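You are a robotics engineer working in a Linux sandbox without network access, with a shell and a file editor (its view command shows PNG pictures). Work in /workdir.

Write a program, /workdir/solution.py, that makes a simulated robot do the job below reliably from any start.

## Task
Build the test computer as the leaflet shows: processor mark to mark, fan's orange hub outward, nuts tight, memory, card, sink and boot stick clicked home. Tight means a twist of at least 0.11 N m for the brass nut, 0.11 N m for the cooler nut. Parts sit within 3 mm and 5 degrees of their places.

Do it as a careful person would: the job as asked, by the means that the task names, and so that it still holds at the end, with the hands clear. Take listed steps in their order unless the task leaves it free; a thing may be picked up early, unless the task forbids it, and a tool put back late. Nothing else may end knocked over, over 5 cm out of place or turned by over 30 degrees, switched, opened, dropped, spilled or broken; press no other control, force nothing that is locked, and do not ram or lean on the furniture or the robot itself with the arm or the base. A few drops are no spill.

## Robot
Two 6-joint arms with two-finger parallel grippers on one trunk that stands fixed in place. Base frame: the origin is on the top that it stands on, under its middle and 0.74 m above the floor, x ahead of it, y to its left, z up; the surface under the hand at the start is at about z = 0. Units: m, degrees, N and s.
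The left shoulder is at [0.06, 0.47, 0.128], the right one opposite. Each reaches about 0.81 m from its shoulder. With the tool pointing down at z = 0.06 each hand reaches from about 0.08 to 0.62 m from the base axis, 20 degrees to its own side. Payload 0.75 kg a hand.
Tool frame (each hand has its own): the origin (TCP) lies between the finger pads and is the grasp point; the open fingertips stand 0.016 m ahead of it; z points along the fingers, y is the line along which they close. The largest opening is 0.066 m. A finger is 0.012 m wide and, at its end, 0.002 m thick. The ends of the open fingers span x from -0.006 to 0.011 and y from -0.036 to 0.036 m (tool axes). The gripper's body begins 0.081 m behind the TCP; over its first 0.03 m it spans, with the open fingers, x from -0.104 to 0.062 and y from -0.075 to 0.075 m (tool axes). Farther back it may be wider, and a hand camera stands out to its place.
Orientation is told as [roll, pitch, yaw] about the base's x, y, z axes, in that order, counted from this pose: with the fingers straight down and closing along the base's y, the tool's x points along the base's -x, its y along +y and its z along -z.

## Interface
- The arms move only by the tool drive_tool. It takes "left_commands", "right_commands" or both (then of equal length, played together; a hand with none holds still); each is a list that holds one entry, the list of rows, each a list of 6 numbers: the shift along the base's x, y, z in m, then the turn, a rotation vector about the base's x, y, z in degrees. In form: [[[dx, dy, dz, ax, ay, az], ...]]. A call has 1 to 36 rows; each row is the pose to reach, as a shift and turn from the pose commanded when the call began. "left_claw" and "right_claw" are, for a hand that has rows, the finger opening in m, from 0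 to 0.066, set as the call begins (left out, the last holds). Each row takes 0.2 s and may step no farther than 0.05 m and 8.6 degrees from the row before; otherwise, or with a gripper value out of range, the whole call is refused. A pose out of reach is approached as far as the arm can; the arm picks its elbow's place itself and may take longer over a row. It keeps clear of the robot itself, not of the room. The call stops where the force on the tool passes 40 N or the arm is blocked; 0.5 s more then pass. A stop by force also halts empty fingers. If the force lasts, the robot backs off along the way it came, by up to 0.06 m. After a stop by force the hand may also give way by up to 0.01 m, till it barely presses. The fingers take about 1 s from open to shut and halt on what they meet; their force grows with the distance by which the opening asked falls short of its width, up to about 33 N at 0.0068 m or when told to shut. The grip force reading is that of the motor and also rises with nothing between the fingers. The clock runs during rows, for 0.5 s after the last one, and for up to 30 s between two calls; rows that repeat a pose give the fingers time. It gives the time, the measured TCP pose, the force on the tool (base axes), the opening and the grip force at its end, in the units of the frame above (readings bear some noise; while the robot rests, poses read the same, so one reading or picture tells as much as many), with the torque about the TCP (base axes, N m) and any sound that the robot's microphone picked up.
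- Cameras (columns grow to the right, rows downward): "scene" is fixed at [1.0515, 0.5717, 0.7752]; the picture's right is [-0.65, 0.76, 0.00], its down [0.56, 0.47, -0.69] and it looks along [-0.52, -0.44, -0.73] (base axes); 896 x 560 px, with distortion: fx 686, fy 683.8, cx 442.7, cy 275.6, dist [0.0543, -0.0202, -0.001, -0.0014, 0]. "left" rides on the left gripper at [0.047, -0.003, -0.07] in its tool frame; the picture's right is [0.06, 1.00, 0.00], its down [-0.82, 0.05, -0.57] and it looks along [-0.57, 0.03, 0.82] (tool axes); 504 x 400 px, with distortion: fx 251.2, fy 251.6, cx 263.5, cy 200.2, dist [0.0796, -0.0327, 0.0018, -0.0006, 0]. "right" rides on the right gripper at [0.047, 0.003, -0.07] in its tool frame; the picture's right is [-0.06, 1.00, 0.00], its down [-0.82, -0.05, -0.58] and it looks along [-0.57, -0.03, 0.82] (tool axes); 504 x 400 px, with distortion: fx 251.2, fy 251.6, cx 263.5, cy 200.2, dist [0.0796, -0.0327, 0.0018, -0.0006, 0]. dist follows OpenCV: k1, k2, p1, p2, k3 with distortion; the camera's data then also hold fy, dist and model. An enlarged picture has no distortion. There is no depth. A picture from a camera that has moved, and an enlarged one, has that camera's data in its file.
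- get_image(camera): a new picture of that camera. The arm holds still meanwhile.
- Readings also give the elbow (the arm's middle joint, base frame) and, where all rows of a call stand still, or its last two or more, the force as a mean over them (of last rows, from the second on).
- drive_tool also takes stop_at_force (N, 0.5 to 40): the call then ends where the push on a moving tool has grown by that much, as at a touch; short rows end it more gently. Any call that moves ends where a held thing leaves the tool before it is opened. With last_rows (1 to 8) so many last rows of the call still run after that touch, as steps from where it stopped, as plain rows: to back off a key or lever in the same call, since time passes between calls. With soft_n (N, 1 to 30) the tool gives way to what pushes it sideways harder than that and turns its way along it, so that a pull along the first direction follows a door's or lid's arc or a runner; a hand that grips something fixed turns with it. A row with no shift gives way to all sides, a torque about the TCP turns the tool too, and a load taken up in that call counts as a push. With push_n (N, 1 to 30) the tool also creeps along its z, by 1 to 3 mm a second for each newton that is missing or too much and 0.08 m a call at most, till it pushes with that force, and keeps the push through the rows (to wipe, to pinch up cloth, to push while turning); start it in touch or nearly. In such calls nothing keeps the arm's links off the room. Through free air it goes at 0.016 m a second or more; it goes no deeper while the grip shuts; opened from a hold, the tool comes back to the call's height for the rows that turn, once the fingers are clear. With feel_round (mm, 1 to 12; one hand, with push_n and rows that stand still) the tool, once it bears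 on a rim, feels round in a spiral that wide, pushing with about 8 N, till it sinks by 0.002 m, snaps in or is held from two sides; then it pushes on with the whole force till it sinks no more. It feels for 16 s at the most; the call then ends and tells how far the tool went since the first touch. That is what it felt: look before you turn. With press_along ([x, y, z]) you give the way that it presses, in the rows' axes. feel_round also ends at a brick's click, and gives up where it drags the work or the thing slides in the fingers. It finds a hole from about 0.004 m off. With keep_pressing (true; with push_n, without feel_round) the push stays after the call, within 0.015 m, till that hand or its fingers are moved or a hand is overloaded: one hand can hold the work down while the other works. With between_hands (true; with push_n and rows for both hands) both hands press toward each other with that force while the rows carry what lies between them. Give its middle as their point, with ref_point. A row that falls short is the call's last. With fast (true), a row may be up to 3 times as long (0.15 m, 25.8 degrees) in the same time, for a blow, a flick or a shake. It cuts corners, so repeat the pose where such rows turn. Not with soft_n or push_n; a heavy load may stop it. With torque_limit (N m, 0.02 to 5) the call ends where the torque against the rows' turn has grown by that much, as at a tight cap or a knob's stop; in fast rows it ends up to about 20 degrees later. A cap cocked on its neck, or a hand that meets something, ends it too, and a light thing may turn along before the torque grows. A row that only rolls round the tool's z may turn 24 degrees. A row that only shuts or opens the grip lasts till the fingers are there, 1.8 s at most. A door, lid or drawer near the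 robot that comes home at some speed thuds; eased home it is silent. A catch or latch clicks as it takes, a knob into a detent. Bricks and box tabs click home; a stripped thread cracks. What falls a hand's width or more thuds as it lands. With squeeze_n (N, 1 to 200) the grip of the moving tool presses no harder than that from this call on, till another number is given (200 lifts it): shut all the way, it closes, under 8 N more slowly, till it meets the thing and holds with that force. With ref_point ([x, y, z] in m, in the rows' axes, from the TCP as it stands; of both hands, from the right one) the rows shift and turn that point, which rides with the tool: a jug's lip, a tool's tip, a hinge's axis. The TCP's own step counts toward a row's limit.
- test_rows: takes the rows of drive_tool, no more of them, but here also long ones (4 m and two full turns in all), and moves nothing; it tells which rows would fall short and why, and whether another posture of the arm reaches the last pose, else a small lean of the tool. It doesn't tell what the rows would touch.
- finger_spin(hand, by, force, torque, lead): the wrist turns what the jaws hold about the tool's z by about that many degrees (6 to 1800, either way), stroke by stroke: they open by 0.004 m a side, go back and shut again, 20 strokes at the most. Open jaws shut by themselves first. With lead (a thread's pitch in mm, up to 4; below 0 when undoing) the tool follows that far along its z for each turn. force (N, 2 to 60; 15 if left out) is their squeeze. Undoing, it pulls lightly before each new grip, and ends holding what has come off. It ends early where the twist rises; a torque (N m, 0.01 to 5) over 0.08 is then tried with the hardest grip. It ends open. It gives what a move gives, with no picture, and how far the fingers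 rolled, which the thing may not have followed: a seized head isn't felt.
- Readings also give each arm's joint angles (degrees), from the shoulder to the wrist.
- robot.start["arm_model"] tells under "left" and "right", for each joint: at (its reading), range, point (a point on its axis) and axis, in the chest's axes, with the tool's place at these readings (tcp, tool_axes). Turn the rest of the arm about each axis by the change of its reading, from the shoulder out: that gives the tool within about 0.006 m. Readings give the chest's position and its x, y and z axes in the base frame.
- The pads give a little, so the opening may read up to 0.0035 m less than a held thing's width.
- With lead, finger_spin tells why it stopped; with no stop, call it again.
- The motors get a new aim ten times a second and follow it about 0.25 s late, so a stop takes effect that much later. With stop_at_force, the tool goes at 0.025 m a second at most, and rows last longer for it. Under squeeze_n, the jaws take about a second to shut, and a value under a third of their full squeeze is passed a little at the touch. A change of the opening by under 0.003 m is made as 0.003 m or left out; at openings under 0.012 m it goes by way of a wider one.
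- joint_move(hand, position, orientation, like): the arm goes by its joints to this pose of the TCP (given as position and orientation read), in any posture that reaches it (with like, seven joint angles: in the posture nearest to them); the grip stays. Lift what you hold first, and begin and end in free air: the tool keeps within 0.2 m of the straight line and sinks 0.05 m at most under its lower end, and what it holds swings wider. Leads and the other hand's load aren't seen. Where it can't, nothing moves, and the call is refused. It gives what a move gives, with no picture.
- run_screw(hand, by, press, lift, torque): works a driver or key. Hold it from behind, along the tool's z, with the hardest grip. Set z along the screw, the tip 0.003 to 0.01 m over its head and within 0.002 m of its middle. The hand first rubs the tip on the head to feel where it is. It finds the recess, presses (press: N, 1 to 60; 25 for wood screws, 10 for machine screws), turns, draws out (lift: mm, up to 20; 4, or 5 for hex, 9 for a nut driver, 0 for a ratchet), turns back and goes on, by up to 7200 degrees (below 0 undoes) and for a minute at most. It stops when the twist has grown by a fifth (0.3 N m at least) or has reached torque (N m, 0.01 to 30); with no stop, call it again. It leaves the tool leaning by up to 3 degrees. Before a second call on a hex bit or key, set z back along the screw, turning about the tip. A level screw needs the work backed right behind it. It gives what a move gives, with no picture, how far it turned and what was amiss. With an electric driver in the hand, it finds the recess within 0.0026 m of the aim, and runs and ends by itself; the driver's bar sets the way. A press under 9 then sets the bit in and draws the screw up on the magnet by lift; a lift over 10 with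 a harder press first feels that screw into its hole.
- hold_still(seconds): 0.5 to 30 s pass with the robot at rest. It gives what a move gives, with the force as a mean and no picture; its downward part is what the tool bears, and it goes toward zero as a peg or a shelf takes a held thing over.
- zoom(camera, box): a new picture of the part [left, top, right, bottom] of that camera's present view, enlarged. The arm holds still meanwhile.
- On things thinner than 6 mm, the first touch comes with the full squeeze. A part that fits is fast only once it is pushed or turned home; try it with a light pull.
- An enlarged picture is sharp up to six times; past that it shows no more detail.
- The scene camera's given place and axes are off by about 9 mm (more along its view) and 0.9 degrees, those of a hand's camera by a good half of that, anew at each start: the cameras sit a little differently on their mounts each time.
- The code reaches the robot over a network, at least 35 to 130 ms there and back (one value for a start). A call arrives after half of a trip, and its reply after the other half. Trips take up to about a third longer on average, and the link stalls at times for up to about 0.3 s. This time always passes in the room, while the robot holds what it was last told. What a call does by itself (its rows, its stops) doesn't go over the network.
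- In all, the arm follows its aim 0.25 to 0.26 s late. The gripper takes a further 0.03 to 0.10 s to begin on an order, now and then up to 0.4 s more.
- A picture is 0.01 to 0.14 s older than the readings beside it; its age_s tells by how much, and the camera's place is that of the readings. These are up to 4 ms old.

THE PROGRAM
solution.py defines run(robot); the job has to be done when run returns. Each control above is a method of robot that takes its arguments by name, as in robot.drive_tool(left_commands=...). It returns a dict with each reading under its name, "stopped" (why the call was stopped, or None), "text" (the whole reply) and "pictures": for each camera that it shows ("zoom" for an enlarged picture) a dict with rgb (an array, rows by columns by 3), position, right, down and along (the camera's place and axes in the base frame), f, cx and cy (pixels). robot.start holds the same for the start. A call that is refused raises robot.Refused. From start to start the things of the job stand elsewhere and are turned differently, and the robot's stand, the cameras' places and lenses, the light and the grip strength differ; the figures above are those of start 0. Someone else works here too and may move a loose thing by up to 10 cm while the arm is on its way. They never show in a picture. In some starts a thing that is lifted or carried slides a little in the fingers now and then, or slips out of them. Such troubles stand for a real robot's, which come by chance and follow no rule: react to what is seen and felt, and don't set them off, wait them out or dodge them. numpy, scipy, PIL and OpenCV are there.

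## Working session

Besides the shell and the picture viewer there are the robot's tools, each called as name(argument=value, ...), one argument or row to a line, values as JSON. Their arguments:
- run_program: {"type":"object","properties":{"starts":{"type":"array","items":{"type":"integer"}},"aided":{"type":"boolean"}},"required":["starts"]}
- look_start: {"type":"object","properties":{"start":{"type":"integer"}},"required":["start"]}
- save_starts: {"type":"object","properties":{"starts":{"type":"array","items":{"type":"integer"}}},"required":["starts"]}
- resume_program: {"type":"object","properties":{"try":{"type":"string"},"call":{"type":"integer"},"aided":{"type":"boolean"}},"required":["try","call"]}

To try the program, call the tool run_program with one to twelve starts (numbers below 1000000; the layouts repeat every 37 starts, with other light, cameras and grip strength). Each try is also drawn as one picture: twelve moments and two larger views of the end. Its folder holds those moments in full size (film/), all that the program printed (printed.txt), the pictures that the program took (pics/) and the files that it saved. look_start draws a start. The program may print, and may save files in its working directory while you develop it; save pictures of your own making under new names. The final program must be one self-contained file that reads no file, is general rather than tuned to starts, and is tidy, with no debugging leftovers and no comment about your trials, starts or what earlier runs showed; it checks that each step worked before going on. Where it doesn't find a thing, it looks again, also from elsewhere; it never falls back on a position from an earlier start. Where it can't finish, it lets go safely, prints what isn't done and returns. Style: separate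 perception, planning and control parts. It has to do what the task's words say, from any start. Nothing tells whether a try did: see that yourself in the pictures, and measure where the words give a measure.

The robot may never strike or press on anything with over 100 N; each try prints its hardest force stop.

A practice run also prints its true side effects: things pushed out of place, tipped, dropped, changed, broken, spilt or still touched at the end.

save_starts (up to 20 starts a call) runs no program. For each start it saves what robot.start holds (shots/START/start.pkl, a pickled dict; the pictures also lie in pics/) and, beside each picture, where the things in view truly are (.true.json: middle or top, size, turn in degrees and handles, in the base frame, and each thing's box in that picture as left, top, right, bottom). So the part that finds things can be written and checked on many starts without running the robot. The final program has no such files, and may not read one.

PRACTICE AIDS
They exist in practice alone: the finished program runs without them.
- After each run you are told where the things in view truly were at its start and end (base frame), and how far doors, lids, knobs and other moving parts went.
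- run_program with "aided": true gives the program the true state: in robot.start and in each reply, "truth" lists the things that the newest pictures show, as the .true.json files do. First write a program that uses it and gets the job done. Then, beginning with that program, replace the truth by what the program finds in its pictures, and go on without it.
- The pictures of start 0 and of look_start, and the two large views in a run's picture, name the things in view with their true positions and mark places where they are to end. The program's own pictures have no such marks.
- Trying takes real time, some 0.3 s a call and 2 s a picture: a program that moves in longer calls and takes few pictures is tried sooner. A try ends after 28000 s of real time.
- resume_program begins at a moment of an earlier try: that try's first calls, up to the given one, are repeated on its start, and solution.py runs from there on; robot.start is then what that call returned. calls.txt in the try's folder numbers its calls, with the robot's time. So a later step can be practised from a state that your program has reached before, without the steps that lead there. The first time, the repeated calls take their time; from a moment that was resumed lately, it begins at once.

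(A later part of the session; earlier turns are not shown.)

```bash
cd /workdir; cat src/h_control.py src/i_skills.py src/j_job.py
```

```text
# ======================================================================================
# Control: moving the soft, sticky joints to where they are wanted
# ======================================================================================

SAG = np.radians([0, -0.115, -0.115, -0.8, -0.7, 0])
DEAD_BAND = np.radians([0.28, 0.33, 0.52, 0.15, 0.13, 0.3])
DEAD_BAND_PER_LOAD = np.radians([0, 0.035, 0, 0, 0, 0])
STIFFNESS = np.array([100, 310, 350, 70, 80, 14])
ROW_SCATTER = spread(1.0, 0.12)
JOINT_SCATTER = np.radians([0.04, 0.04, 0.06, 0.1, 0.1, 0.1])
JOINT_SETS = np.array(list(product((False, True), repeat=6)))[1:]
MOST_ROWS, LONGEST_ROW, WIDEST_TURN = 36, 0.049, 8.4 * DEG
EVEN = np.array([1, 1, 1, 0.03, 0.03, 0.03])


class Dropped(Trouble):
    """The fingers have lost what they held."""


class Hand:
    """Drives one arm. It aims each joint past its goal by the joint's sag and friction, which it learns as it goes."""

    def __init__(self, robot, world, arm):
        self.robot, self.world, self.arm, self.name = robot, world, arm, arm.name
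        self.learnt = np.zeros((6, 2))
        self.unsure = np.tile(np.diag(np.radians([0.15, 0.1]) ** 2), (6, 1, 1))
        self.reply, self.heard = robot.start, ""
        self.load, self.held_width = 0.0, None
        self._lose_track()

    @property
    def tool(self):
        return self.arm.tool.pose

    @property
    def force(self):
        return self.world.stand.pose[:3, :3] @ self.reply[self.name + "_force"]

    @property
    def twist(self):
        """The torque on the wrist about the fingers."""
        return read_tool(self.reply, self.name)[:3, 2] @ self.reply[self.name + "_torque"]

    def lead(self, joints, heading):
        """How far the motors must aim past the joints to keep them there, or to move them on in the heading."""
        now = posture(joints)
        weight = now.gravity()
        band = DEAD_BAND + DEAD_BAND_PER_LOAD * np.abs(weight) + self.learnt[:, 1]
        return SAG * weight + self.load * now.jacobian(now.tool[:3, 3])[2] / STIFFNESS + self.learnt[:, 0] + heading * band

    def _learn(self, aim, heading, drift, scatter):
        self.unsure += np.diag([drift, 0.015 * DEG]) ** 2
        miss = aim - self.arm.joints - self.lead(self.arm.joints, heading)
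        for joint in np.flatnonzero((heading != 0) & (np.abs(miss) < 1.2 * DEG)):
            row = np.array([1, heading[joint]])
            cross = self.unsure[joint] @ row
            gain = cross / (row @ cross + scatter[joint] ** 2)
            self.learnt[joint] += gain * miss[joint]
            self.unsure[joint] -= np.outer(gain, cross)

    def _row_scatter(self):
        now = posture(self.arm.joints)
        back = np.linalg.pinv(now.jacobian(now.tool[:3, 3]))
        return np.sqrt(np.diag(back @ ROW_SCATTER @ back.T))

    def _pose_for(self, aim):
        return self.arm.nominal @ posture(aim).tool

    def _at_ease(self):
        """The commanded pose under which the arm stays where it is and presses on nothing."""
        return self._pose_for(self.arm.joints + self.lead(self.arm.joints, 0))

    def _lose_track(self):
        """After a call that moved the commanded pose by itself, guess it from the readings."""
        self.command, self.exact = self._at_ease(), False

    def _call(self, name, **arguments):
        self.reply = getattr(self.robot, name)(**arguments)
        self.heard += "".join(text for text in self.reply["text"].splitlines() if text.startswith("heard"))
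        for arm in self.world.arms.values():
            arm.read(self.reply)
        done = not self.reply["stopped"] and "out of reach" not in self.reply["text"]
        if not done:
            self._lose_track()
        if self.held_width is not None and self.arm.opening < self.held_width - max(1.2 * MM, 0.2 * self.held_width):
            self.load, self.held_width = 0.0, None
            raise Dropped(f"it slipped out of the {self.name} hand")
        return done

    def _jump(self, command):
        """Set the commanded pose outright, which is more exact than rows. Tells whether the robot took the order."""
        angles = Rotation.from_matrix(command[:3, :3] @ DOWN).as_euler("xyz", degrees=True)
        before = self.command, self.exact
        self.command, self.exact = command, True
        try:
            self._call("joint_move", hand=self.name, position=command[:3, 3].tolist(), orientation=angles.tolist(),
                       like=list(self.reply[self.name + "_joint angles"]))
        except self.robot.Refused as refusal:
            note("REFUSED", str(refusal))
            self.command, self.exact = before
            return False
        return True

    def play(self, commands, claw=None, **options):
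        """Run through commanded poses, a row for each. Tells whether all of them were run."""
        rows = [self.command]
        for command in commands:
            start = rows[-1]
            move, turn = difference(start, command)
            count = int(max(np.linalg.norm(move) / LONGEST_ROW, np.linalg.norm(turn) / WIDEST_TURN)) + 1
            rows += [between(start, command, (index + 1) / count) for index in range(count)]
        if claw is not None:
            options[self.name + "_claw"] = float(np.clip(claw, 0, WIDEST))
        for first in range(1, len(rows), MOST_ROWS):
            batch = rows[first:first + MOST_ROWS]
            steps = [np.r_[move, turn / DEG].tolist() for move, turn in (difference(self.command, row) for row in batch)]
            self.command = batch[-1]
            if not self._call("drive_tool", **{self.name + "_commands": [steps]}, **options):
                return False
        return True

    def follow(self, waypoints, claw=None, longest=44 * MM, shortest=8 * MM, free=True, before=0, after=0):
        """Go along a path in joint space that begins where the arm is, with some still rows before and after."""
        expected, commands = self.arm.joints, [self._at_ease()] * before
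        for joints in paced([self.arm.joints] + list(waypoints), longest, shortest)[0]:
            heading = np.sign(joints - expected) * (np.abs(joints - expected) > 0.06 * DEG)
            expected = np.where(heading != 0, joints, expected)
            aim = expected + self.lead(expected, heading)
            commands.append(self._pose_for(aim))
        done = self.play(commands + commands[-1:] * after, claw)
        if done and free and self.exact:
            self._learn(aim, heading, 0.1 * DEG, self._row_scatter())
        return done

    def slide(self, target, claw=None, **options):
        """Move the tool along a straight line."""
        return self.follow(line(self.arm, self.tool, target), claw, **options)

    def travel(self, target, claw=None):
        """Bring the tool to a pose by a free way."""
        for _ in range(3):
            router = Router(self.world, self.arm, max(self.arm.opening, claw or 0))
            waypoints, shortfall = router.way(self.arm.joints, self.arm.joints_for(target)[0])
            if shortfall > router.MARGIN:
                raise Trouble(f"no free way for the {self.name} arm")
            note("travel", self.name, len(waypoints), shortfall / MM) if shortfall > 0 else None
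            done = self.follow(waypoints[1:], claw)
            if not self.exact:
                self._jump(self._at_ease())
            if done or np.linalg.norm(self.miss(target) * EVEN) < 8 * MM:
                return
        raise Trouble(f"the {self.name} arm is blocked")

    def miss(self, target, focus=None):
        """The shift at focus and the turn that are left to the target."""
        focus = self.tool[:3, 3] if focus is None else focus
        change = target @ inverse(self.tool)
        return np.r_[carry(change, focus) - focus, rotvec(change)]

    def nudge(self, target, focus=None, weights=EVEN, push=None):
        """A short step toward the target with as few joints as will do, since each joint that moves adds scatter.
        With push, a force at focus, the motors lean on as far as it takes to exert it there."""
        focus = self.tool[:3, 3] if focus is None else focus
        effect = self.arm.linkage.effect(focus)
        weighted, wanted = effect * weights[:, None], self.miss(target, focus) * weights
        whole = self.arm.joints_for(target)[0] - self.arm.joints
        if 0.5 * DEG < np.abs(whole).max() < 25 * DEG and np.linalg.norm(wanted) > 4 * MM:
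            wanted = weighted @ whole
        columns = weighted[None] * JOINT_SETS[:, None]
        steps = np.linalg.solve(columns.transpose(0, 2, 1) @ columns + 0.004 ** 2 * np.eye(6),
                                (wanted @ columns)[..., None])[..., 0]
        costs = ((steps @ weighted.T - wanted) ** 2).sum(axis=1) + JOINT_SETS @ ((weighted * JOINT_SCATTER) ** 2).sum(axis=0)
        step = steps[(costs + 0.01 ** 2 * (steps ** 2).sum(axis=1)).argmin()]
        strain = np.zeros(6) if push is None else effect[:3].T @ push / STIFFNESS
        aim = self.arm.joints + step + strain + self.lead(self.arm.joints + step, np.sign(step))
        exact = self._jump(self._pose_for(aim))
        if not exact:
            self.play([self._pose_for(aim)])
        if self.exact and push is None:
            self._learn(aim, np.sign(step), 0.02 * DEG, JOINT_SCATTER if exact else self._row_scatter())

    def settle(self, target, tolerance, focus=None, weights=EVEN, tries=5):
        """Nudge until the readings show the tool near enough to the target; tells the miss that is left."""
        for attempt in range(tries + 1):
            left = np.linalg.norm(self.miss(target, focus) * weights)
            if left < tolerance * (1 + 0.15 * attempt) or attempt == tries:
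                return left
            self.nudge(target, focus, weights)

    def haul(self, target, tries=8):
        """Drag what the fingers hold over the table, pulling ever harder until it has come to the target."""
        pull = np.zeros(2)
        for _ in range(tries):
            miss = self.miss(target)[:2]
            if np.linalg.norm(miss) < 3 * MM:
                return
            effect = self.arm.linkage.effect(self.tool[:3, 3])[:2]
            more = 0.7 * np.linalg.solve(effect / STIFFNESS @ effect.T, miss)
            pull += more * min(1, 5 / np.linalg.norm(more))
            self.nudge(target, push=np.r_[pull, 0])
            note("haul", pull, self.miss(target)[:3] / MM, self.force)

    def shut(self):
        """Close the fingers and tell how far apart they stay."""
        self.play([self._at_ease()], 0)
        return self.arm.opening

    def open(self, opening):
        self.load, self.held_width = 0.0, None
        self.play([self._at_ease()], opening)
# ======================================================================================
# Control: taking, passing, setting in, pressing and screwing
# ======================================================================================

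GRIPPED = spread((0.7, 0.4, 0.7), (1.2, 2.0, 1.2))
SLIPPED = spread((0.4, 0.1, 0.4), (0.3, 1.0, 0.3))
SLID = spread((4, 0.3, 4), (1, 7, 1))
JOSTLED = spread((0.5, 0.5, 0.05), (0.02, 0.02, 0.2))
LET_GO = spread(0.8, 1.2)
ASTRAY = spread((3, 3, 2), (4, 4, 6))
PECKS = [(0, 0), (0, 0)] + [(radius * np.cos(turn), radius * np.sin(turn)) for radius, count in ((0.7, 4), (1.3, 6))
                            for turn in 2 * np.pi * (np.arange(count) + radius) / count]
THREAD_PITCH = 0.7 * MM


class Missing(Trouble):
    """A part isn't where it was thought to be."""


def weights_for(kind, height=1.0):
    """How much the shifts and turns of a part's foot matter as it is set in."""
    half = (kind.shape.high - kind.shape.low) / 2
    tilts = np.maximum(0.5 * half[1::-1], 0.02)
    return np.r_[1, 1, height, tilts, 0.008 if len(kind.alike) > 4 else half[:2].max()]


class Skills:
    def __init__(self, robot, world, eyes):
        self.world, self.eyes, self.estimate = world, eyes, world.estimate
        self.hands = {arm: Hand(robot, world, arm) for arm in world.arms.values()}

    def rest(self, arm):
        if np.linalg.norm(arm.tool.pose[:3, 3] - rest_pose(arm)[:3, 3]) > 0.03:
            self.hands[arm].travel(rest_pose(arm))

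    def use(self, arm):
        """An arm's hand, once the other arm has made room."""
        self.rest(self.world.other(arm))
        return self.hands[arm]

    def in_hand(self, part, doubt):
        """A covariance given at the pads and in the tool's axes, as one of a held part's errors."""
        tool = inverse(part.local)
        return restated(doubt, tool[:3, :3], carry(tool, PAD))

    def tool_for(self, part, place):
        return place @ inverse(part.local)

    def grip(self, hand, part, stance):
        """Shut the fingers on a part. They centre it and square it."""
        opening = hand.shut()
        note("grip", part.name, opening / MM, stance.width / MM, hand.reply[hand.name + "_grip_force"])
        if not max(stance.width - 4 * MM, MM) < opening < stance.width + 5 * MM:
            hand.open(opened(stance.width, TAKING))
            hand.slide(backed(hand.tool, 0.03))
            raise Missing(f"the fingers missed the {part.name}")
        off = inverse(hand.tool) @ part.pose @ stance.grasp
        step = np.r_[carry(off, PAD) - PAD, rotvec(off)] * [1, 0, 1, 0, 1, 0]
        self.estimate.attach(part, hand.arm.tool, motion(step, PAD) @ inverse(stance.grasp), spread(0, 0))
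        self.estimate.loosen(part, self.in_hand(part, GRIPPED))
        hand.load, hand.held_width, part.moved = part.kind.weight, opening, True

    def check_held(self, hand, part):
        """See how a part sits in the hand."""
        for camera, slack, effort in ((hand.name, SLIPPED, 2), (hand.name, SLID, 3), ("scene", SLID, 3)):
            if self.eyes.inspect(camera, part, None, self.in_hand(part, slack), effort=effort)[1]:
                return
        note("UNSEEN in hand", part.name)

    def straddle(self, hand, part, stance):
        """Bring the open fingers round a part from above."""
        top = carry(part.pose, part.shape.corners)[:, 2].max()
        rise = min(max(top - carry(stance.tool, PAD)[2], 0), 0.025) + 7 * MM
        hand.travel(raised(rise + 9 * MM)(stance.tool), opened(stance.width, TAKING))
        if not self.eyes.confirm(hand.name, part):
            raise Missing(f"the {part.name} isn't where it was")
        target = part.pose @ stance.grasp
        hand.settle(raised(rise)(target), 1.2 * MM, weights=EVEN * [1, 1, 0.4, 1, 1, 1])
        hand.nudge(raised(MM)(target))
        left = hand.settle(target, 0.5 * MM, carry(target, PAD), tries=3)
        note("at grasp", left / MM, hand.force)

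    def take(self, part, stance):
        hand = self.use(stance.arm)
        self.straddle(hand, part, stance)
        self.grip(hand, part, stance)
        hand.slide(raised(0.03)(hand.tool))
        note("lifted", hand.force, hand.arm.opening / MM)
        self.check_held(hand, part)

    def pass_over(self, part, giving, taking):
        """One hand holds a part out and the other takes it."""
        giver, taker = self.use(giving.arm), self.hands[taking.arm]
        giver.travel(self.tool_for(part, giving.place))
        self.check_held(giver, part)
        taker.travel(backed(part.pose @ taking.grasp, 0.04), opened(taking.width, TAKING))
        for distance in (0.02, 0.0):
            self.eyes.inspect(taker.name, part, None, effort=2)
            target = backed(part.pose @ taking.grasp, distance)
            left = taker.settle(target, 0.8 * MM, carry(target, PAD))
            note("meet", left / MM, taker.force, giver.force)
        self.grip(taker, part, taking)
        giver.open(opened(giving.width, LEAVING))
        giver.slide(backed(giver.tool, 0.05))
        self.check_held(taker, part)

    def offset(self, part, seat):
        """How far a part's foot is from its seat."""
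        return part.pose[:3, 3] - seat.pose[:3, 3]

    def sight(self, hand, part, seat, cameras=2):
        """Look from the hand and from the scene camera how a held part stands to its seat."""
        self.estimate.loosen(self.world.frame, JOSTLED)
        self.estimate.loosen(part, self.in_hand(part, SLIPPED))
        seen = np.array([self.eyes.inspect(camera, part, seat.base, places=[seat.pose])
                         for camera in (hand.name, "scene")[:cameras]])
        if not seen[:, 1].any():
            self.check_held(hand, part)
        note("sight", seen.ravel() * 1, dd(seat.pose, part.pose))
        return seen[:, 0].any()

    def lower(self, hand, part, seat, height, force, aside=np.zeros(3)):
        """Go down to a height above the seat, or press with a force on what is met before."""
        target = self.tool_for(part, shift(aside + Z * height) @ seat.pose)
        hand.nudge(target, part.pose[:3, 3], weights_for(part.kind), -Z * force)
        note("lower", height / MM, force, dd(seat.pose, part.pose), hand.force)
        return self.offset(part, seat)[2]

    def hover(self, hand, part, seat, height, aside=np.zeros(3), tolerance=0.3 * MM):
        place = shift(aside + Z * height) @ seat.pose
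        return hand.settle(self.tool_for(part, place), tolerance, place[:3, 3], weights_for(part.kind, 0.3))

    def let_go(self, hand, part, base, width):
        self.estimate.attach(part, base, inverse(base.pose) @ part.pose, LET_GO)
        hand.open(opened(width, LEAVING))
        hand.slide(raised(0.028)(hand.tool))

    def set_down(self, part, stance):
        """Stand a held part on the frame or on the board for a while."""
        hand, frame = self.use(stance.arm), self.world.frame
        base = self.world.board if self.world.board.parent is frame else frame
        seat = Seat(base, inverse(base.pose) @ stance.place)
        hand.travel(self.tool_for(part, raised(14 * MM)(seat.pose)))
        self.sight(hand, part, seat, 1)
        self.hover(hand, part, seat, 3 * MM, tolerance=MM)
        self.lower(hand, part, seat, -0.5 * MM, 1.5)
        self.let_go(hand, part, base, stance.width)
        self.estimate.attach(part, base, upright(part.local, seat.local), LET_GO)

    def enter(self, hand, part, seat):
        """Feel a held part into the mouth of its seat, trying ever farther round the place that the cameras give."""
        entry = part.kind.depth * MM
        inside = entry - min(2.5 * MM, 0.6 * entry)
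        for attempt, peck in enumerate(PECKS):
            aside = np.r_[peck, 0] * MM
            if attempt in (1, 6):
                self.sight(hand, part, seat)
            left = self.hover(hand, part, seat, entry + 1.5 * MM, aside)
            note("peck", attempt, left / MM)
            for force in (1, 5):
                if self.lower(hand, part, seat, max(entry - 4 * MM, -MM), force, aside) < inside:
                    return
            hand.nudge(self.tool_for(part, shift(aside + Z * (entry + 2.5 * MM)) @ seat.pose))
        raise Trouble(f"the {part.name} doesn't go into its place")

    def set_in(self, part, seat, stance):
        """Put a held part into its seat and let go of it. Tells whether it clicked."""
        hand, kind = self.use(stance.arm), part.kind
        entry, bottom, aside = kind.depth * MM, kind.let_go * MM, seat.pose[:3, :3] @ kind.aside * MM
        hand.travel(self.tool_for(part, shift(aside + Z * (entry + 14 * MM)) @ seat.pose))
        if not self.sight(hand, part, seat):
            raise Trouble(f"the place for the {part.name} isn't seen")
        self.hover(hand, part, seat, entry + 4 * MM, aside / 3, MM)
        self.sight(hand, part, seat)
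        self.enter(hand, part, seat)
        hand.heard = ""
        for _ in range(3):
            if self.offset(part, seat)[2] > bottom + 4 * MM:
                self.lower(hand, part, seat, bottom + 2 * MM, 2)
        self.lower(hand, part, seat, bottom - 0.5 * MM, 0 if kind.let_go else 4)
        clicked = kind.clicks and self.push_home(hand, part.pose[:3, 3], 24)
        self.let_go(hand, part, seat.base, stance.width)
        return clicked

    def push_home(self, hand, point, most):
        """Push straight down ever harder until a click is heard, or the hand sinks because something slides."""
        start = hand.tool
        for force in range(8, most + 1, 4):
            if "snap" in hand.heard or "click" in hand.heard or start[2, 3] - hand.tool[2, 3] > 5 * MM:
                break
            hand.nudge(raised(hand.tool[2, 3] - start[2, 3] - MM)(start), point, push=-Z * force)
            note("push", force, dd(start, hand.tool), hand.force)
        return "snap" in hand.heard or "click" in hand.heard

    def press(self, part, stance):
        """Press a part home with the tips of the shut fingers. Tells whether it clicked."""
        hand = self.use(stance.arm)
        hand.travel(raised(14 * MM)(stance.tool), 0)
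        self.eyes.confirm(hand.name, part)
        target = part.pose @ stance.grasp
        hand.settle(raised(2.5 * MM)(target), 0.6 * MM)
        hand.heard = ""
        hand.nudge(raised(-MM)(target), push=-3 * Z)
        clicked = self.push_home(hand, carry(hand.tool, PAD), 36 if part.kind.clicks else 8)
        hand.slide(raised(0.025)(hand.tool))
        return clicked

    def screw(self, nut, seat, stance, angle):
        """Run a nut down its stud stroke by stroke, and go on until the hardest grip slips on it."""
        hand = self.use(stance.arm)
        turned = inverse(seat.pose) @ stance.place
        height = self.offset(nut, seat)[2]
        self.estimate.attach(nut, seat.base, raised(height)(seat.local @ turned), spread((0.3, 0.3, 0.5), 0.5))
        self.straddle(hand, nut, replace(stance, place=nut.pose))
        strokes = int(np.ceil(400 * DEG / angle))
        free, slips = [], 0
        for batch in range(14):
            start = height
            for stroke in range(strokes):
                twist = self.stroke(hand, nut, stance, angle, height < 1.2 * MM)
                firm = height < 1.2 * MM and len(free) > 2 and twist - np.median(free) > 0.07 * -stance.tool[2, 2]
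                slips = slips + 1 if firm else 0
                free += [] if height < 1.2 * MM else [twist]
                note("stroke", height / MM, twist, firm, hand.force)
                height = max(height - THREAD_PITCH * angle / (360 * DEG), 0)
                nut.local = raised(height)(seat.local @ turned)
                if slips * angle > 90 * DEG and slips >= 3:
                    break
                self.stroke_back(hand, nut, stance, angle)
            self.estimate.attach(nut, seat.base, nut.local, spread((0.3, 0.3, 0.7), 0.5))
            if slips * angle > 90 * DEG and slips >= 3:
                hand.open(opened(stance.width, LEAVING))
                hand.slide(raised(0.028)(hand.tool))
                return
            if not self.eyes.confirm(hand.name, nut, spread(0, 0)):
                hand.slide(raised(0.028)(hand.tool))
                raise Missing(f"the {nut.name} isn't on its stud")
            height = self.offset(nut, seat)[2]
            note("NUT", start / MM, height / MM, dd(seat.pose, nut.pose))
            nut.local = raised(height)(seat.local @ turned)
        hand.slide(raised(0.028)(hand.tool))
        raise Trouble(f"the {nut.name} doesn't come tight")

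    def arc(self, nut, stance, angle):
        tools = [nut.pose @ pose(rot(-Z * turn)) @ stance.grasp for turn in np.linspace(0, angle, int(angle / (7 * DEG)) + 2)]
        return np.array(tools)

    def stroke(self, hand, nut, stance, angle, late):
        """Grip and turn clockwise; tells the twist on the wrist at the end."""
        path = hand.arm.joints_for(raised(-0.7 * MM)(self.arc(nut, stance, angle)))[0]
        hand.follow(path, stance.width - 9 * MM, shortest=44 * MM, free=False, before=1, after=2 if late else 0)
        if hand.arm.opening < stance.width - 4 * MM:
            hand.open(opened(stance.width, LEAVING))
            hand.slide(raised(0.028)(hand.tool))
            raise Missing(f"the {nut.name} isn't on its stud")
        return -hand.twist

    def stroke_back(self, hand, nut, stance, angle):
        path = hand.arm.joints_for(self.arc(nut, stance, angle)[::-1])[0]
        hand.follow(path, opened(stance.width, LEAVING), shortest=44 * MM, before=2)

    def drag_frame(self, stance, move):
        """Pull the frame over the table by one of its standoffs."""
        hand, frame = self.use(stance.arm), self.world.frame
        hand.travel(raised(0.025)(stance.tool), opened(stance.width, 2 * TAKING))
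        self.eyes.measure(self.eyes.view(hand.name), frame, slack=JOSTLED)
        target = frame.pose @ stance.grasp
        hand.settle(target, MM)
        hand.shut()
        start = hand.tool[:3, 3]
        hand.haul(shift(move) @ hand.tool)
        frame.local = shift((hand.tool[:3, 3] - start) * [1, 1, 0]) @ frame.local
        hand.open(opened(stance.width, 2 * TAKING))
        hand.slide(raised(0.04)(hand.tool))
        self.estimate.loosen(frame, restated(spread((2, 2, 0.05), (0.02, 0.02, 2)), np.eye(3), carry(stance.grasp, PAD)))
        for camera in ("scene", hand.name):
            self.eyes.measure(self.eyes.view(camera, carry(frame.pose, frame.shape.corners)), frame, effort=3)
        note("frame", dd(at(), frame.local))
# ======================================================================================
# The job, step by step as the leaflet shows it
# ======================================================================================


class Job:
    def __init__(self, robot):
        self.world = World(robot.start)
        self.eyes = Eyes(robot, self.world)
        self.skills = Skills(robot, self.world, self.eyes)

    def steps(self):
        world = self.world
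        frame, board = world.frame, world.board
        return ([(board, Seat(frame, at(0, -42, 25.6)))]
                + [(nut, Seat(frame, at(*spot, 25.6))) for nut, spot in zip(world.brass_nuts, BOARD_STUDS)]
                + [(world.coin, Seat(board, at(83, -5, 1.5))), (world.sink, Seat(board, at(79, 45, 1.15))),
                   (world.processor, Seat(board, at(20, 0, 2.75))), (world.contact_frame, Seat(board, at(20, 0, 0))),
                   (world.cooler, Seat(board, at(20, 0, 7.4)))]
                + [(nut, Seat(board, at(*spot, 18.4))) for nut, spot in zip(world.cooler_nuts, COOLER_STUDS)]
                + [(world.fan, Seat(world.cooler, at(0, -33, 27)))]
                + [(stick, Seat(board, at(*MEMORY_SLOTS[slot], 1.5))) for stick, slot in zip(world.memory, (2, 0))]
                + [(world.card, Seat(board, at(-80, 20, 2))), (world.brass_nuts[2], Seat(frame, at(*POST, 139.6))),
                   (world.boot_stick, Seat(board, at(83, -45.5, 2)))]
                + [(drive, Seat(frame, at(*bay, 14))) for drive, bay in zip(world.drives, BAYS)])

    def bring(self, part, seat):
        """Carry a part to its seat, by way of the other hand or of a place to stand if need be."""
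        world, skills = self.world, self.skills
        for _ in range(5):
            route = plan_route(world, part, seat)
            note("ROUTE", part.name, [(s.arm.name[0], round(s.cost), round(np.degrees(np.arccos(-s.tool[2, 2])))) for s in route.stances], route.in_air)
            first, second, last = route.stances[0], route.stances[1], route.stances[-1]
            if not world.holder(part):
                skills.take(part, first)
            if route.in_air:
                skills.pass_over(part, second, route.stances[2])
            elif last is not second:
                skills.set_down(part, second)
                continue
            seat = Seat(seat.base, inverse(seat.base.pose) @ last.place)
            return seat, skills.set_in(part, seat, last)
        raise Trouble(f"the {part.name} doesn't get nearer to its place")

    def mount(self, part, seat):
        world, skills = self.world, self.skills
        seat, clicked = self.bring(part, seat)
        arm = min(world.arms.values(), key=lambda arm: np.linalg.norm(arm.tool.pose[:3, 3] - part.middle))
        for camera in (arm.name, "scene"):
            self.eyes.confirm(camera, part, spread(0, 0))
        note("PLACED", part.name, clicked, dd(seat.pose, part.pose))
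        if part.kind.clicks and not clicked:
            clicked = skills.press(part, plan_press(world, part))
            self.eyes.confirm("scene", part, LET_GO)
            note("PRESSED", part.name, clicked, dd(seat.pose, part.pose))
        if part.kind.screws:
            stance, angle = plan_stroke(world, part, seat)
            note("STROKE", stance.arm.name, angle / DEG, np.degrees(np.arccos(-stance.tool[2, 2])))
            skills.screw(part, seat, stance, angle)
            for camera in (stance.arm.name, "scene"):
                self.eyes.confirm(camera, part, spread(0, 0))
            note("SCREWED", part.name, dd(seat.pose, part.pose))
```

```bash
cd /workdir; cat dev/src.py solution.py dev/servo2.py dev/feas.py
```

```text
import glob,os,sys,time,pickle,json
for f in sorted(glob.glob('/workdir/src/*.py')): exec(compile(open(f).read(),f,'exec'))
from lib import load_pic, save
np.set_printoptions(precision=2,suppress=True,linewidth=190)
def start(n): return pickle.load(open(f'/workdir/shots/{n}/start.pkl','rb'))
def tile(ims,cols):
    h=max(i.shape[0] for i in ims); w=max(i.shape[1] for i in ims); rows=-(-len(ims)//cols)
    out=np.zeros((h*rows,w*cols,3),np.uint8)
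    for k,i in enumerate(ims): out[k//cols*h:k//cols*h+i.shape[0],k%cols*w:k%cols*w+i.shape[1]]=i
    return out
def draw(v,bodies,others=[],col=(255,0,255),im=None,spacing=5):
    im=v.rgb.copy() if im is None else im
    o=outline(v,bodies,others,spacing,limit=20000)
    for p in v.project(o.points)[0]: cv2.circle(im,(int(round(p[0]*16)),int(round(p[1]*16))),8,col,-1,cv2.LINE_AA,4)
    return im
def wire(v,bodies,col=(0,255,0),im=None):
    im=v.rgb.copy() if im is None else im
    for sh,T in bodies:
        for s in sh.solids:
            p,d=v.project(carry(T,s.corners*MM))
            if d.min()>.01: cv2.polylines(im,[cv2.convexHull((p*16).astype(np.int32))],True,col,1,cv2.LINE_AA,4)
    return im
NOTED=[]; EYES=[None]; OUT=[sys.stdout]; REC=[None]
def log(*a): print(*([f'[{REC[0].n} {REC[0].t:.0f}]'] if REC[0] else []),*[np.round(x,2) if isinstance(x,(float,np.floating)) else x for x in a],file=OUT[0],flush=True)
def note(kind,*a):
    """dev log: writes a line and, for fits, keeps an overlay"""
    if kind in('measure','fingers'):
        v,root,things,F,seen=a; cam=getattr(v.camera,'label','?'); k=len(NOTED); NOTED.append(1)
        log(f'   #{k} {cam} {getattr(root,"name","fingers")}: {"ok" if seen else "NO"} s={F.support:.2f} n={F.count} z={F.surprise:.1f}',np.round(F.step[:3]/MM,1),np.round(F.step[3:]/DEG,1))
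        if things and REC[0]:
            keep=v.pose; v.pose=inverse(F.change)@keep
            im=draw(v,[t.body for t in things],[(s,inverse(F.change)@T) for s,T in EYES[0].occluders(v,things)],spacing=6); v.pose=keep
            cv2.imwrite(f'ov/{k:03d}.jpg',im[...,::-1],[1,85])
    else: log(kind,*a)
class Rec:
    def __init__(s,robot):
        s.r=robot; s.start=robot.start; s.Refused=robot.Refused; s.n=0; s.t=robot.start['t']; REC[0]=s; OUT[0]=open('log.txt','w'); os.makedirs('ov',exist_ok=True)
        s.f=open('log.pkl','wb'); pickle.dump(('start',{},robot.start),s.f); s.snap=None
    def __getattr__(s,n):
        def f(**k):
            S=s.snap() if s.snap and n=='zoom' else None
            r=getattr(s.r,n)(**k); s.n+=1; s.t=r.get('t',s.t); rr=dict(r); rr['pictures']={c:{**p,'rgb':cv2.imencode('.jpg',p['rgb'],[1,95])[1]} for c,p in (r.get('pictures') or {}).items()}; rr['snap']=S
            pickle.dump((n,k,rr),s.f); s.f.flush()
            if r.get('stopped'): log('   STOPPED',r['stopped'])
            extra=[l for l in r['text'].split('\n') if not l.startswith(('t:','left_','right_','chest','left joints','right joints'))]
            if extra and n not in('zoom','get_image'): log('   TEXT',' | '.join(extra)[:300])
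            return r
        return f
def loadlog(run,decode=True):
    L=[]
    with open(f'/workdir/runs/{run}/log.pkl','rb') as f:
        try:
            while 1: L.append(pickle.load(f))
        except EOFError: pass
    if len(L)==1: L=L[0]
    for n,k,r in L[1:]:
        for p in r['pictures'].values():
            if decode: p['rgb']=cv2.imdecode(p['rgb'],1)
    return L
def ovs(run,ks,cols=3,name='ov'):
    ims=[cv2.imread(f'/workdir/runs/{run}/ov/{k:03d}.jpg')[...,::-1] for k in ks]
    ims=[np.ascontiguousarray(i[:,130:-130] if i.shape[1]>600 else cv2.resize(i,(636,500),interpolation=cv2.INTER_CUBIC)) for i in ims]
    for i,k in zip(ims,ks): cv2.putText(i,str(k),(5,20),0,.7,(255,255,0),2)
    save(tile(ims,cols),name)
def label(w,eyes):
    w.scene.label='scene'; EYES[0]=eyes
    for h,a in w.arms.items(): a.camera.label=h
def dump(w,hands,name='state.pkl'):
    """picklable snapshot of the estimate"""
    idx={id(n):i for i,n in enumerate(w.estimate.nodes)}
    S=dict(cov=w.estimate.covariance.copy(),nodes=[{k:(idx.get(id(v)) if k=='parent' else v) for k,v in vars(n).items() if k in('parent','local','joints','offsets','known','moved')} for n in w.estimate.nodes],
           hands={x.name:{k:v for k,v in vars(x).items() if k in('learnt','unsure','load','held_width','command','exact')} for x in hands.values()},open={h:a.opening for h,a in w.arms.items()})
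    if name: pickle.dump(S,open(name,'wb'))
    return pickle.loads(pickle.dumps(S))
def restore(w,hands,S):
    w.estimate.covariance=S['cov'].copy()
    for n,d in zip(w.estimate.nodes,S['nodes']):
        for k,v in d.items(): setattr(n,k,(None if v is None else w.estimate.nodes[v]) if k=='parent' else v)
        if 'joints' in d: n.place(n.joints)
    for x in hands.values(): vars(x).update(S['hands'][x.name])
    for h,a in w.arms.items(): a.opening=S['open'][h]

def from_truth(w,n):
    """dev only: put scattered parts where the saved truth has them"""
    T=json.load(open(f'/workdir/shots/{n%37}/pics/000_scene.true.json'))['things']; F=next(t for t in T if t['name']=='test frame')
    lay=inverse(at(F['centre'][0]*1e3,F['centre'][1]*1e3,0,F['yaw']-90))
    for nm,parts in(('cooler fan',[w.fan]),('tower cooler',[w.cooler]),('chipset sink',[w.sink]),('brass nut',w.brass_nuts),('cooler nut',w.cooler_nuts)):
        for t,p in zip([t for t in T if t['name']==nm],parts):
            P=lay@at(t['centre'][0]*1e3,t['centre'][1]*1e3,t['foot_top_z'][0]*1e3,0 if 'nut' in nm else t['yaw']-90)
            if np.linalg.norm(P[:2,3]-p.local[:2,3])>.008 and nm!='tower cooler' or np.linalg.norm(P[:2,3]-p.local[:2,3])>.02: p.local=P; p.moved=True; w.estimate.loosen(p,spread((1.5,1.5,.3),(.3,.3,1)))
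def begin(robot):
    """dev: wrap the robot, locate and calibrate"""
    robot=Rec(robot); n=int(os.getcwd().split('start')[-1])
    J=Job(robot); w,eyes,K=J.world,J.eyes,J.skills; label(w,eyes); robot.snap=lambda:dump(w,K.hands,None)
    P=robot.start['pictures']; from_truth(w,n)
    eyes.measure(View(P['scene'],w.scene),w.table,eyes.fixtures(),effort=4)
    for h,a in w.arms.items(): eyes.measure_fingers(View(P[h],a.camera),a,2)
    for a,x in K.hands.items(): x.travel(rest_pose(a))
    for ys in ((-480,-150),(150,520)):
        v=eyes.view('scene',box((-290,200),ys,(0,60),None).corners*MM); eyes.measure(v,w.table,eyes.fixtures())
    for a,x in K.hands.items():
        for p,d in (((30,320,0),.3),((60,200,0),.22)):
            x.travel(lookout(w,a,np.array(p)*[1,a.side,1]*MM,d)); v=eyes.view(a.name); eyes.measure_fingers(v,a); eyes.measure(v,w.table,eyes.fixtures(),effort=3)
        x.travel(rest_pose(a))
    return robot,n,J
def dd(a,b): return np.round(np.r_[difference(a,b)]/np.repeat([MM,DEG],3),1)
import sys,os,traceback; sys.path.insert(0,'/workdir/dev')
from src import *
PLAN={2:[0,3,4,5,6],39:[0,11,12,13,15],76:[0,7,9,10,16],8:[-1,0,1,17]}
def run(robot):
    robot,n,J=begin(robot); w,K=J.world,J.skills; S=J.steps()
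    for i in PLAN[n]:
        try:
            if i<0:
                s,m=plan_drag(w); log('DRAG',s.arm.name,m/MM); K.drag_frame(s,m); continue
            log('=====',i,S[i][0].name); J.mount(*S[i])
        except Exception as e:
            log('FAILED',traceback.format_exc()[-400:]); print(i,repr(e))
            if not isinstance(e,Trouble): return
            for a,x in K.hands.items():
                for t in w.family(a.tool): w.estimate.attach(t,w.table,t.pose,LET_GO); t.known=False; x.open(a.opening+.006); x.slide(raised(.03)(x.tool))
from src import *
def seq(run,name):
    """joint-level aim and result of each joint_move"""
    L=loadlog(run,False); side=SIDES[name]; nom=shift(SHOULDER*[1,side,1]); q=None; out=[]
    for i,(n,k,r) in enumerate(L):
        if name+'_position' not in r: continue
        q1=read_joints(r,name)
        if n=='joint_move' and k['hand']==name:
            C=pose(Rotation.from_euler('xyz',k['orientation'],degrees=True).as_matrix()@DOWN,k['position'])
            aim,st=solve(inverse(nom)@C)
            out.append(dict(i=i,aim=aim,q0=q,q1=q1,st=st,t=r['t'],dt=r['t']-t,F=np.array(r[name+'_force']),M=np.array(r[name+'_torque'])))
        q=q1; t=r['t']
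    return out
if __name__=='__main__':
    run,name,a,b=sys.argv[1:5]
    for d in seq(run,name):
        if int(a)<=d['i']<=int(b):
            P=posture(d['q1']); J=P.jacobian(P.tool[:3,3]); tau=J.T@np.r_[d['F'],d['M']]
            print(d['i'],f"{d['dt']:.1f} {d['st']:.3f}",'move',(d['q1']-d['q0'])/DEG,'aim-q',(d['aim']-d['q1']-SAG*P.gravity())/DEG,'tau',tau)
from src import *
def steps(w):
    F,B=w.frame,w.board
    return [('board',w.board,Seat(F,at(0,-42,25.6))),('nutA',w.brass_nuts[0],Seat(B,at(-80,-100,0))),('nutB',w.brass_nuts[1],Seat(B,at(82,100,0))),
     ('coin',w.coin,Seat(B,at(83,-5,2))),('sink',w.sink,Seat(B,at(79,45,1.15))),('cpu',w.processor,Seat(B,at(20,0,2.8))),('cf',w.contact_frame,Seat(B,at(20,0,0))),
     ('cooler',w.cooler,Seat(B,at(20,0,7.4))),('cn+',w.cooler_nuts[0],Seat(w.cooler,at(0,52,11))),('cn-',w.cooler_nuts[1],Seat(w.cooler,at(0,-52,11))),
     ('fan',w.fan,Seat(w.cooler,at(0,-33,27))),('mem2',w.memory[0],Seat(B,at(21,-86.2,1.5))),('mem0',w.memory[1],Seat(B,at(21,-104.2,1.5))),('card',w.card,Seat(B,at(-80,20,2))),
     ('nutP',w.brass_nuts[2],Seat(F,at(-66,89,140))),('boot',w.boot_stick,Seat(B,at(83,-45.5,2))),('dr1',w.drives[0],Seat(F,at(55,115,14))),('dr2',w.drives[1],Seat(F,at(55,145,14)))]
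def lean(s): return np.degrees(np.arccos(-s.tool[2,2]))
def table(fx,fy,sx,sy,only=None):
    w=World(start(0)); w.stand.local=at(-fx,-fy); w.frame.local=at(sx,sy); out=[]; t=time.time(); total=0
    for name,th,seat in steps(w):
        if not only or name in only:
            t1=time.time()
            try:
                r=plan_route(w,th,seat); total+=r.cost
                o=f'{name}:{"".join(s.arm.name[0] for s in r.stances[::2])}{"^" if r.in_air else ""}{r.cost:.0f}/{r.stances[-1].cost:.0f}@{lean(r.stances[-1]):.0f}'
            except Trouble: o=name+':NONE'; total+=80
            if 'nut' in th.name:
                try: s,a=plan_stroke(w,th,seat); o+=f'[{s.arm.name[0]}{a/DEG:.0f}@{lean(s):.0f} {s.cost:.0f}]'; total+=s.cost
                except Trouble: o+='[NONE]'; total+=80
            out.append(o+(f'({time.time()-t1:.0f}s)' if time.time()-t1>4 else ''))
        th.parent,th.local=seat.base,seat.local
    print(f'{fx} {fy} {sx} {sy} total {total:.0f} {time.time()-t:.0f}s:',' '.join(out),flush=True)
if __name__=='__main__':
    for a in sys.argv[1:]: table(*map(int,a.split(',')))
```

```bash
cd /workdir; grep -v '#' runs/013_start2/log.txt | cut -c1-150 | head -150
```

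```text
[16 29] ===== 0 main board
[16 29] ROUTE main board [('r', 1, 15), ('r', 3, 15)] False
[23 39] at grasp 2.18 [-4.16 -4.75  6.3 ]
[24 41] grip main board 44.0 44.5 33.1
[25 42] lifted [-0.2  -0.11 -8.6 ] 44.0
[29 46] sight [0 1 1 1] [-3.9  1.4 21.  -0.9  0.5  0.6]
[32 47] sight [0 1 1 1] [ 0.8 -1.  12.6 -0.4  0.3 -0.3]
[37 52] peck 0 0.62
[38 52] lower 5.0 1 [ 0.1  1.4  8.6  0.4 -0.1  0.1] [-2.23 -3.48  0.2 ]
[39 53] lower 5.0 5 [ 0.1 -0.5  2.  -0.3  0.1 -0.1] [-2.85 -4.97 -1.1 ]
[40 54] lower -0.5 4 [ 0.1 -0.3  1.8 -0.3  0.1 -0.1] [ 1.    0.19 -1.5 ]
[44 56] PLACED main board False [-0.5 -0.1  1.  -0.   0.1  0. ]
[44 56] ===== 3 coin cell
[44 56] ROUTE coin cell [('l', 1, 0), ('l', 4, 30)] False
[52 72] at grasp 0.97 [ 4.3   0.16 -3.3 ]
[53 73] grip coin cell 1.9 3.2 32.7
[54 74] lifted [-0.  -0.6 -4.7] 1.9
[58 78] sight [1 1 1 0] [ 0.9  2.1 22.8  0.5 -0.4  0.1]
[63 81] sight [1 1 1 0] [0.7 0.4 9.7 0.3 0.5 0.7]
[68 86] peck 0 0.39
[69 86] lower 4.0 1 [ 1.5 -0.8  8.5 -0.3 -0.4 -0.1] [-8.04  7.87  3.88]
[70 87] lower 4.0 5 [ 1.5 -0.9  8.5 -0.5 -0.3 -0.4] [-4.08  4.04  7.99]
[73 88] sight [1 1 1 0] [ 2.2 -1.3 16.1 -0.8 -0.7 -0.2]
[78 92] peck 1 0.86
[79 93] lower 4.0 1 [ 0.1 -0.1  2.1 -0.4  0.2 -0.6] [-1.8   0.72  1.9 ]
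[80 94] lower -0.5 4 [ 0.2 -0.6  1.4 -0.5  0.3 -0.6] [-7.55  7.27  6.08]
[84 97] PLACED coin cell False [-0.2 -0.3  0.2 -0.8  0.4 -0.4]
[84 97] ===== 4 chipset sink
[84 97] ROUTE chipset sink [('l', 2, 23), ('l', 3, 22)] False
[93 110] at grasp 0.67 [-3.19  1.03 -2.01]
[94 112] grip chipset sink 22.7 24.0 32.6
[95 113] lifted [-0.28  0.9  -3.4 ] 22.7
[99 120] sight [1 1 1 1] [ 0.8 -1.1 19.7 -1.1  0.  -0. ]
[102 122] sight [1 1 1 0] [-0.7  0.2  8.4 -0.4  0.8 -0.4]
[107 126] peck 0 0.89
[108 127] lower 0.0 1 [ 0.2 -0.5  1.9 -0.5  0.5 -0.5] [-8.93  8.58  3.37]
[109 128] lower 0.0 5 [ 0.4 -0.6  1.8 -0.5  0.5 -0.3] [-0.02  1.2   8.4 ]
[112 129] sight [1 1 1 1] [-0.2 -0.1  7.7 -0.7  0.6  0.1]
[117 133] peck 1 1.32
[118 134] lower 0.0 1 [ 0.5 -0.5  2.9 -1.   0.1 -0.4] [-1.99  3.52  5.09]
[119 135] lower 0.0 5 [ 0.5 -0.5  2.9 -1.   0.3 -0.5] [-8.95  8.48  8.17]
[125 140] peck 2 0.81
[126 141] lower 0.0 1 [ 2.1 -0.6  4.7 -1.1 -0.4  0. ] [-9.54  9.49  6.17]
[127 142] lower 0.0 5 [ 2.1 -0.7  4.7 -1.1 -0.2 -0.2] [-4.2   3.44  8.89]
[133 146] peck 3 1.47
[134 147] lower 0.0 1 [ 0.3 -0.2  1.5 -0.5  0.2 -0.1] [-3.18  3.93  5.69]
[135 148] lower -0.5 4 [ 0.3 -0.4  1.4 -0.5  0.1 -0.1] [-4.49  4.24  8.78]
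[136 149] push 8 [ 0.1 -0.2 -0.  -0.  -0.  -0. ] [-1.03  1.11 11.1 ]
[137 150] push 12 [ 0.2 -0.2 -0.1 -0.   0.1 -0.1] [-5.48  6.15 11.98]
[138 150] push 16 [ 0.2 -0.2 -0.3 -0.1  0.1 -0.3] [-6.8   5.86 16.18]
[139 151] push 20 [ 0.2 -0.3 -0.3 -0.1  0.2 -0.2] [-2.53  3.63 19.29]
[140 152]    TEXT heard: snap
[140 152] push 24 [-0.1 -0.2 -1.2  0.   0.4 -0.3] [-2.05  3.22 23.39]
[144 154] PLACED chipset sink True [0.3 0.1 0.4 0.1 0.1 0. ]
[144 154] ===== 5 processor
[144 154] ROUTE processor [('l', 1, 15), ('l', 3, 15)] False
[151 162] at grasp 0.61 [-0.1 -0.2 -1.1]
[152 164] grip processor 34.6 32.9 32.9
[153 165] lifted [ 0.62  0.59 -4.5 ] 34.6
[157 168] sight [1 1 1 0] [-0.7 -0.9 15.8 -0.  -0.5  0.3]
[160 170] sight [1 1 1 0] [ 0.2 -0.6  8.1  0.8 -0.3 -0.1]
[165 175] peck 0 0.58
[166 176] lower -1.0 1 [ 0.  -0.3  1.5  1.  -0.   0. ] [-4.06  5.04  2.69]
[167 177] lower -1.0 5 [ 0.2 -0.6  1.5  1.1  0.   0. ] [-1.    2.51  7.7 ]
[170 177] sight [1 1 1 1] [ 0.3  0.4  2.2  1.3 -0.3  0. ]
[175 182] peck 1 0.43
[176 183] lower -1.0 1 [ 0.8 -0.7  3.5  1.  -0.7 -0.1] [-3.56  5.73  4.39]
[177 184] lower -1.0 5 [ 0.9 -0.8  3.   1.  -0.7 -0.1] [-1.21  2.81 11.7 ]
[183 189] peck 2 1.24
[184 189] lower -1.0 1 [ 0.1  0.1  1.6  0.7  0.3 -0. ] [-3.49  2.83  3.99]
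[185 190] lower -1.0 5 [ 0.1  0.1  1.2  0.8  0.2 -0. ] [-0.42  0.8   7.4 ]
[189 193] peck 3 0.4
[190 194] lower -1.0 1 [ 0.5 -0.1  2.6  0.5  0.3 -0.1] [-2.29  3.42  5.29]
[191 195] lower -1.0 5 [ 0.2  0.4  1.4  0.5  0.4 -0. ] [ 2.35 -3.32  6.41]
[196 199] peck 4 0.45
[197 200] lower -1.0 1 [ 0.1 -2.3  2.8 -0.1  0.4 -0.2] [-2.88  3.73  4.29]
[198 200] lower -1.0 5 [-0.2 -2.4  2.1 -0.3  0.3 -0.1] [ 5.42 -6.75  7.62]
[203 204] peck 5 0.34
[204 205] lower -1.0 1 [ 0.4 -2.5  2.2 -0.5 -0.1  0.1] [-4.68  3.94  5.98]
[205 206] lower -1.0 5 [ 0.4 -2.4  2.2 -0.2 -0.1 -0. ] [-6.18  5.66  8.78]
[208 207] sight [1 0 1 1] [-0.3  0.1  2.5 -0.3  0.1 -0.3]
[213 212] peck 6 0.75
[214 213] lower -1.0 1 [ 0.4  0.6  1.9 -0.4 -0.3  0.1] [-4.08  4.94  6.19]
[215 214] lower -1.0 5 [ 0.4  0.5  1.7 -0.4 -0.3  0.1] [-3.59  4.03  9.29]
[220 218] peck 7 0.33
[221 218] lower -1.0 1 [ 0.1  0.1  2.1 -0.7 -0.   0.1] [-6.44  8.16  5.38]
[222 219] lower -1.0 5 [ 0.1 -0.   2.1 -0.8 -0.  -0.2] [-1.01  2.01  9.8 ]
[228 224] peck 8 0.91
[229 225] lower -1.0 1 [-0.1 -1.   2.3 -1.3  0.5 -0.1] [-5.66  6.35  4.48]
[230 226] lower -1.0 5 [-0.1 -0.9  2.4 -0.7 -0.3  0.1] [-0.52  2.51 13.4 ]
[233 228] peck 9 0.38
[234 229] lower -1.0 1 [ 0.2 -2.8  2.4 -1.2 -0.   0.2] [ 0.77 -0.71  7.8 ]
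[235 230] lower -1.0 5 [ 0.2 -2.9  2.4 -1.2 -0.1  0. ] [-0.82  1.31 10.2 ]
[241 234] peck 10 0.59
[242 235] lower -1.0 1 [ 1.  -2.4  2.5 -1.  -0.7  0.2] [-3.98  4.24  7.09]
[243 236] lower -1.0 5 [ 0.9 -2.4  2.5 -1.  -0.6  0.2] [ 0.47 -0.1  11.  ]
[249 241] peck 11 0.8
[250 242] lower -1.0 1 [ 1.2 -1.1  2.5 -0.4 -1.2  0.2] [-1.4   1.91  6.8 ]
[251 243] lower -1.0 5 [ 1.3 -1.1  2.4 -0.5 -1.   0.4] [-5.17  5.95  8.68]
[252 243] FAILED  in bring
    return seat, skills.set_in(part, seat, last)
                 ~~~~~~~~~~~~~^^^^^^^^^^^^^^^^^^
  File "/workdir/src/i_skills.py", line 175, in set_in
    self.enter(hand, part, seat)
    ~~~~~~~~~~^^^^^^^^^^^^^^^^^^
  File "/workdir/src/i_skills.py", line 164, in enter
    raise Trouble(f"the {part.name} doesn't go into its place")
src.Trouble: the processor doesn't go into its place

[254 246] ===== 6 contact frame
[254 246] ROUTE contact frame [('l', 1, 15), ('l', 3, 15)] False
[261 258] at grasp 1.13 [ 1.7  -0.41 -0.49]
[262 259] grip contact frame 54.8 56.0 32.8
[263 260] lifted [ 1.01 -0.01 -3.8 ] 54.8
[267 268] sight [1 1 1 1] [-0.8 -1.1 19.1 -0.7 -0.5 -0.2]
[270 269] sight [1 1 1 1] [-0.3 -0.6  9.1  0.1 -0.4 -0.3]
[275 274] peck 0 0.78
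[276 275] lower 0.7 1 [-0.  -1.   1.5  0.1 -0.3  0.1] [0.89 0.09 2.4 ]
[277 276] lower -0.5 4 [ 0.  -0.5 -0.2  0.3 -0.1  0.3] [-4.96  6.34  4.58]
[281 278] PLACED contact frame False [-0.1 -0.4 -0.5  0.   0.   0.3]
```

```bash
cd /workdir; ./py dev/servo2.py 013_start2 right 0 140 | cut -c1-170 | head -70
```

```text
4 0.8 0.384 move [ 0.03  0.03  0.11 -0.22  0.    0.02] aim-q [-0.03 -0.03 -0.11  0.22 -0.   -0.02] tau [0.02 0.11 0.81 0.04 0.37 0.02]
19 1.2 0.426 move [ 0.04  0.7   0.95 -0.08 -1.24  0.21] aim-q [-0.25  0.68  0.45 -0.1  -0.1   0.42] tau [ 0.43 -0.95 -1.1   0.01 -0.34 -0.08]
20 0.9 0.418 move [-0.71  2.81  2.13  0.12 -4.98  0.62] aim-q [-0.17  0.79  0.35 -0.   -0.07  0.23] tau [ 0.4  -2.43 -1.51 -0.14 -0.07 -0.07]
21 0.8 0.420 move [ 0.04  0.01  0.01 -0.05 -0.18 -0.13] aim-q [ 0.45  0.89 -0.13  0.17 -0.11 -0.63] tau [-0.31 -1.79  0.21 -0.06  0.86  0.1 ]
22 0.8 0.420 move [ 0.04  0.06 -0.06 -0.1   0.02  0.01] aim-q [ 0.66  0.91 -0.06  0.21 -0.09 -0.16] tau [-0.8  -1.29  0.51 -0.22  0.92  0.03]
23 0.7 0.420 move [ 0.09  0.02 -0.   -0.14 -0.07  0.  ] aim-q [ 0.73  0.98 -0.12  0.26 -0.   -0.16] tau [-1.17 -2.12  0.41 -0.47  1.13 -0.05]
30 1.4 0.565 move [-0.48 -0.07  1.76 -0.06 -2.21  0.93] aim-q [-0.25 -0.41  0.13 -0.09 -0.2   0.35] tau [ 0.42  1.31 -0.43  0.13 -0.98 -0.08]
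33 1.4 0.564 move [ 0.11 -0.06  1.02 -0.12 -1.31  0.02] aim-q [ 0.49 -1.63  0.07 -0.03 -0.   -0.02] tau [ 0.51  2.22 -1.99  0.08 -2.89  0.02]
34 0.8 0.563 move [-0.02 -0.04  0.01  0.01  0.03 -0.04] aim-q [ 0.14 -1.87  0.21 -0.16 -0.12  0.05] tau [ 0.01  2.48 -0.99  0.03 -2.14  0.11]
35 0.8 0.564 move [ 0.02 -0.31  0.03  0.19 -0.17 -0.  ] aim-q [ 0.1  -1.63 -0.34 -0.04  0.09  0.  ] tau [ 0.73  2.77 -0.86  0.13 -2.12 -0.08]
36 0.8 0.563 move [-0.   -0.09  0.37 -0.49 -0.1   0.51] aim-q [ 0.12 -0.59 -0.01 -0.02  0.01  0.1 ] tau [ 0.16  2.38 -0.23  0.11 -1.39 -0.04]
37 0.8 0.564 move [ 0.02  0.02  0.1   0.12 -0.18 -0.38] aim-q [ 0.1  -0.7  -0.46  0.22  0.09 -0.48] tau [ 0.22  2.3  -0.12  0.12 -1.14  0.11]
38 0.8 0.563 move [ 0.    0.13 -0.02  0.28 -0.37  0.05] aim-q [ 0.12  0.79 -0.29 -0.02  0.07  0.43] tau [-0.08  0.27  1.02 -0.07  0.85 -0.1 ]
39 0.7 0.563 move [-0.02  0.7  -0.08 -0.2   0.2   0.18] aim-q [ 0.14  0.53 -0.02  0.04  0.    0.25] tau [-0.25  1.14  1.81  0.18  1.15 -0.12]
40 0.8 0.561 move [-0.01 -0.01  0.06  0.04 -0.1  -0.01] aim-q [ 0.13 -0.24  0.73  0.08 -0.66  0.4 ] tau [-0.34  0.88  0.38  0.02 -0.04 -0.06]
```

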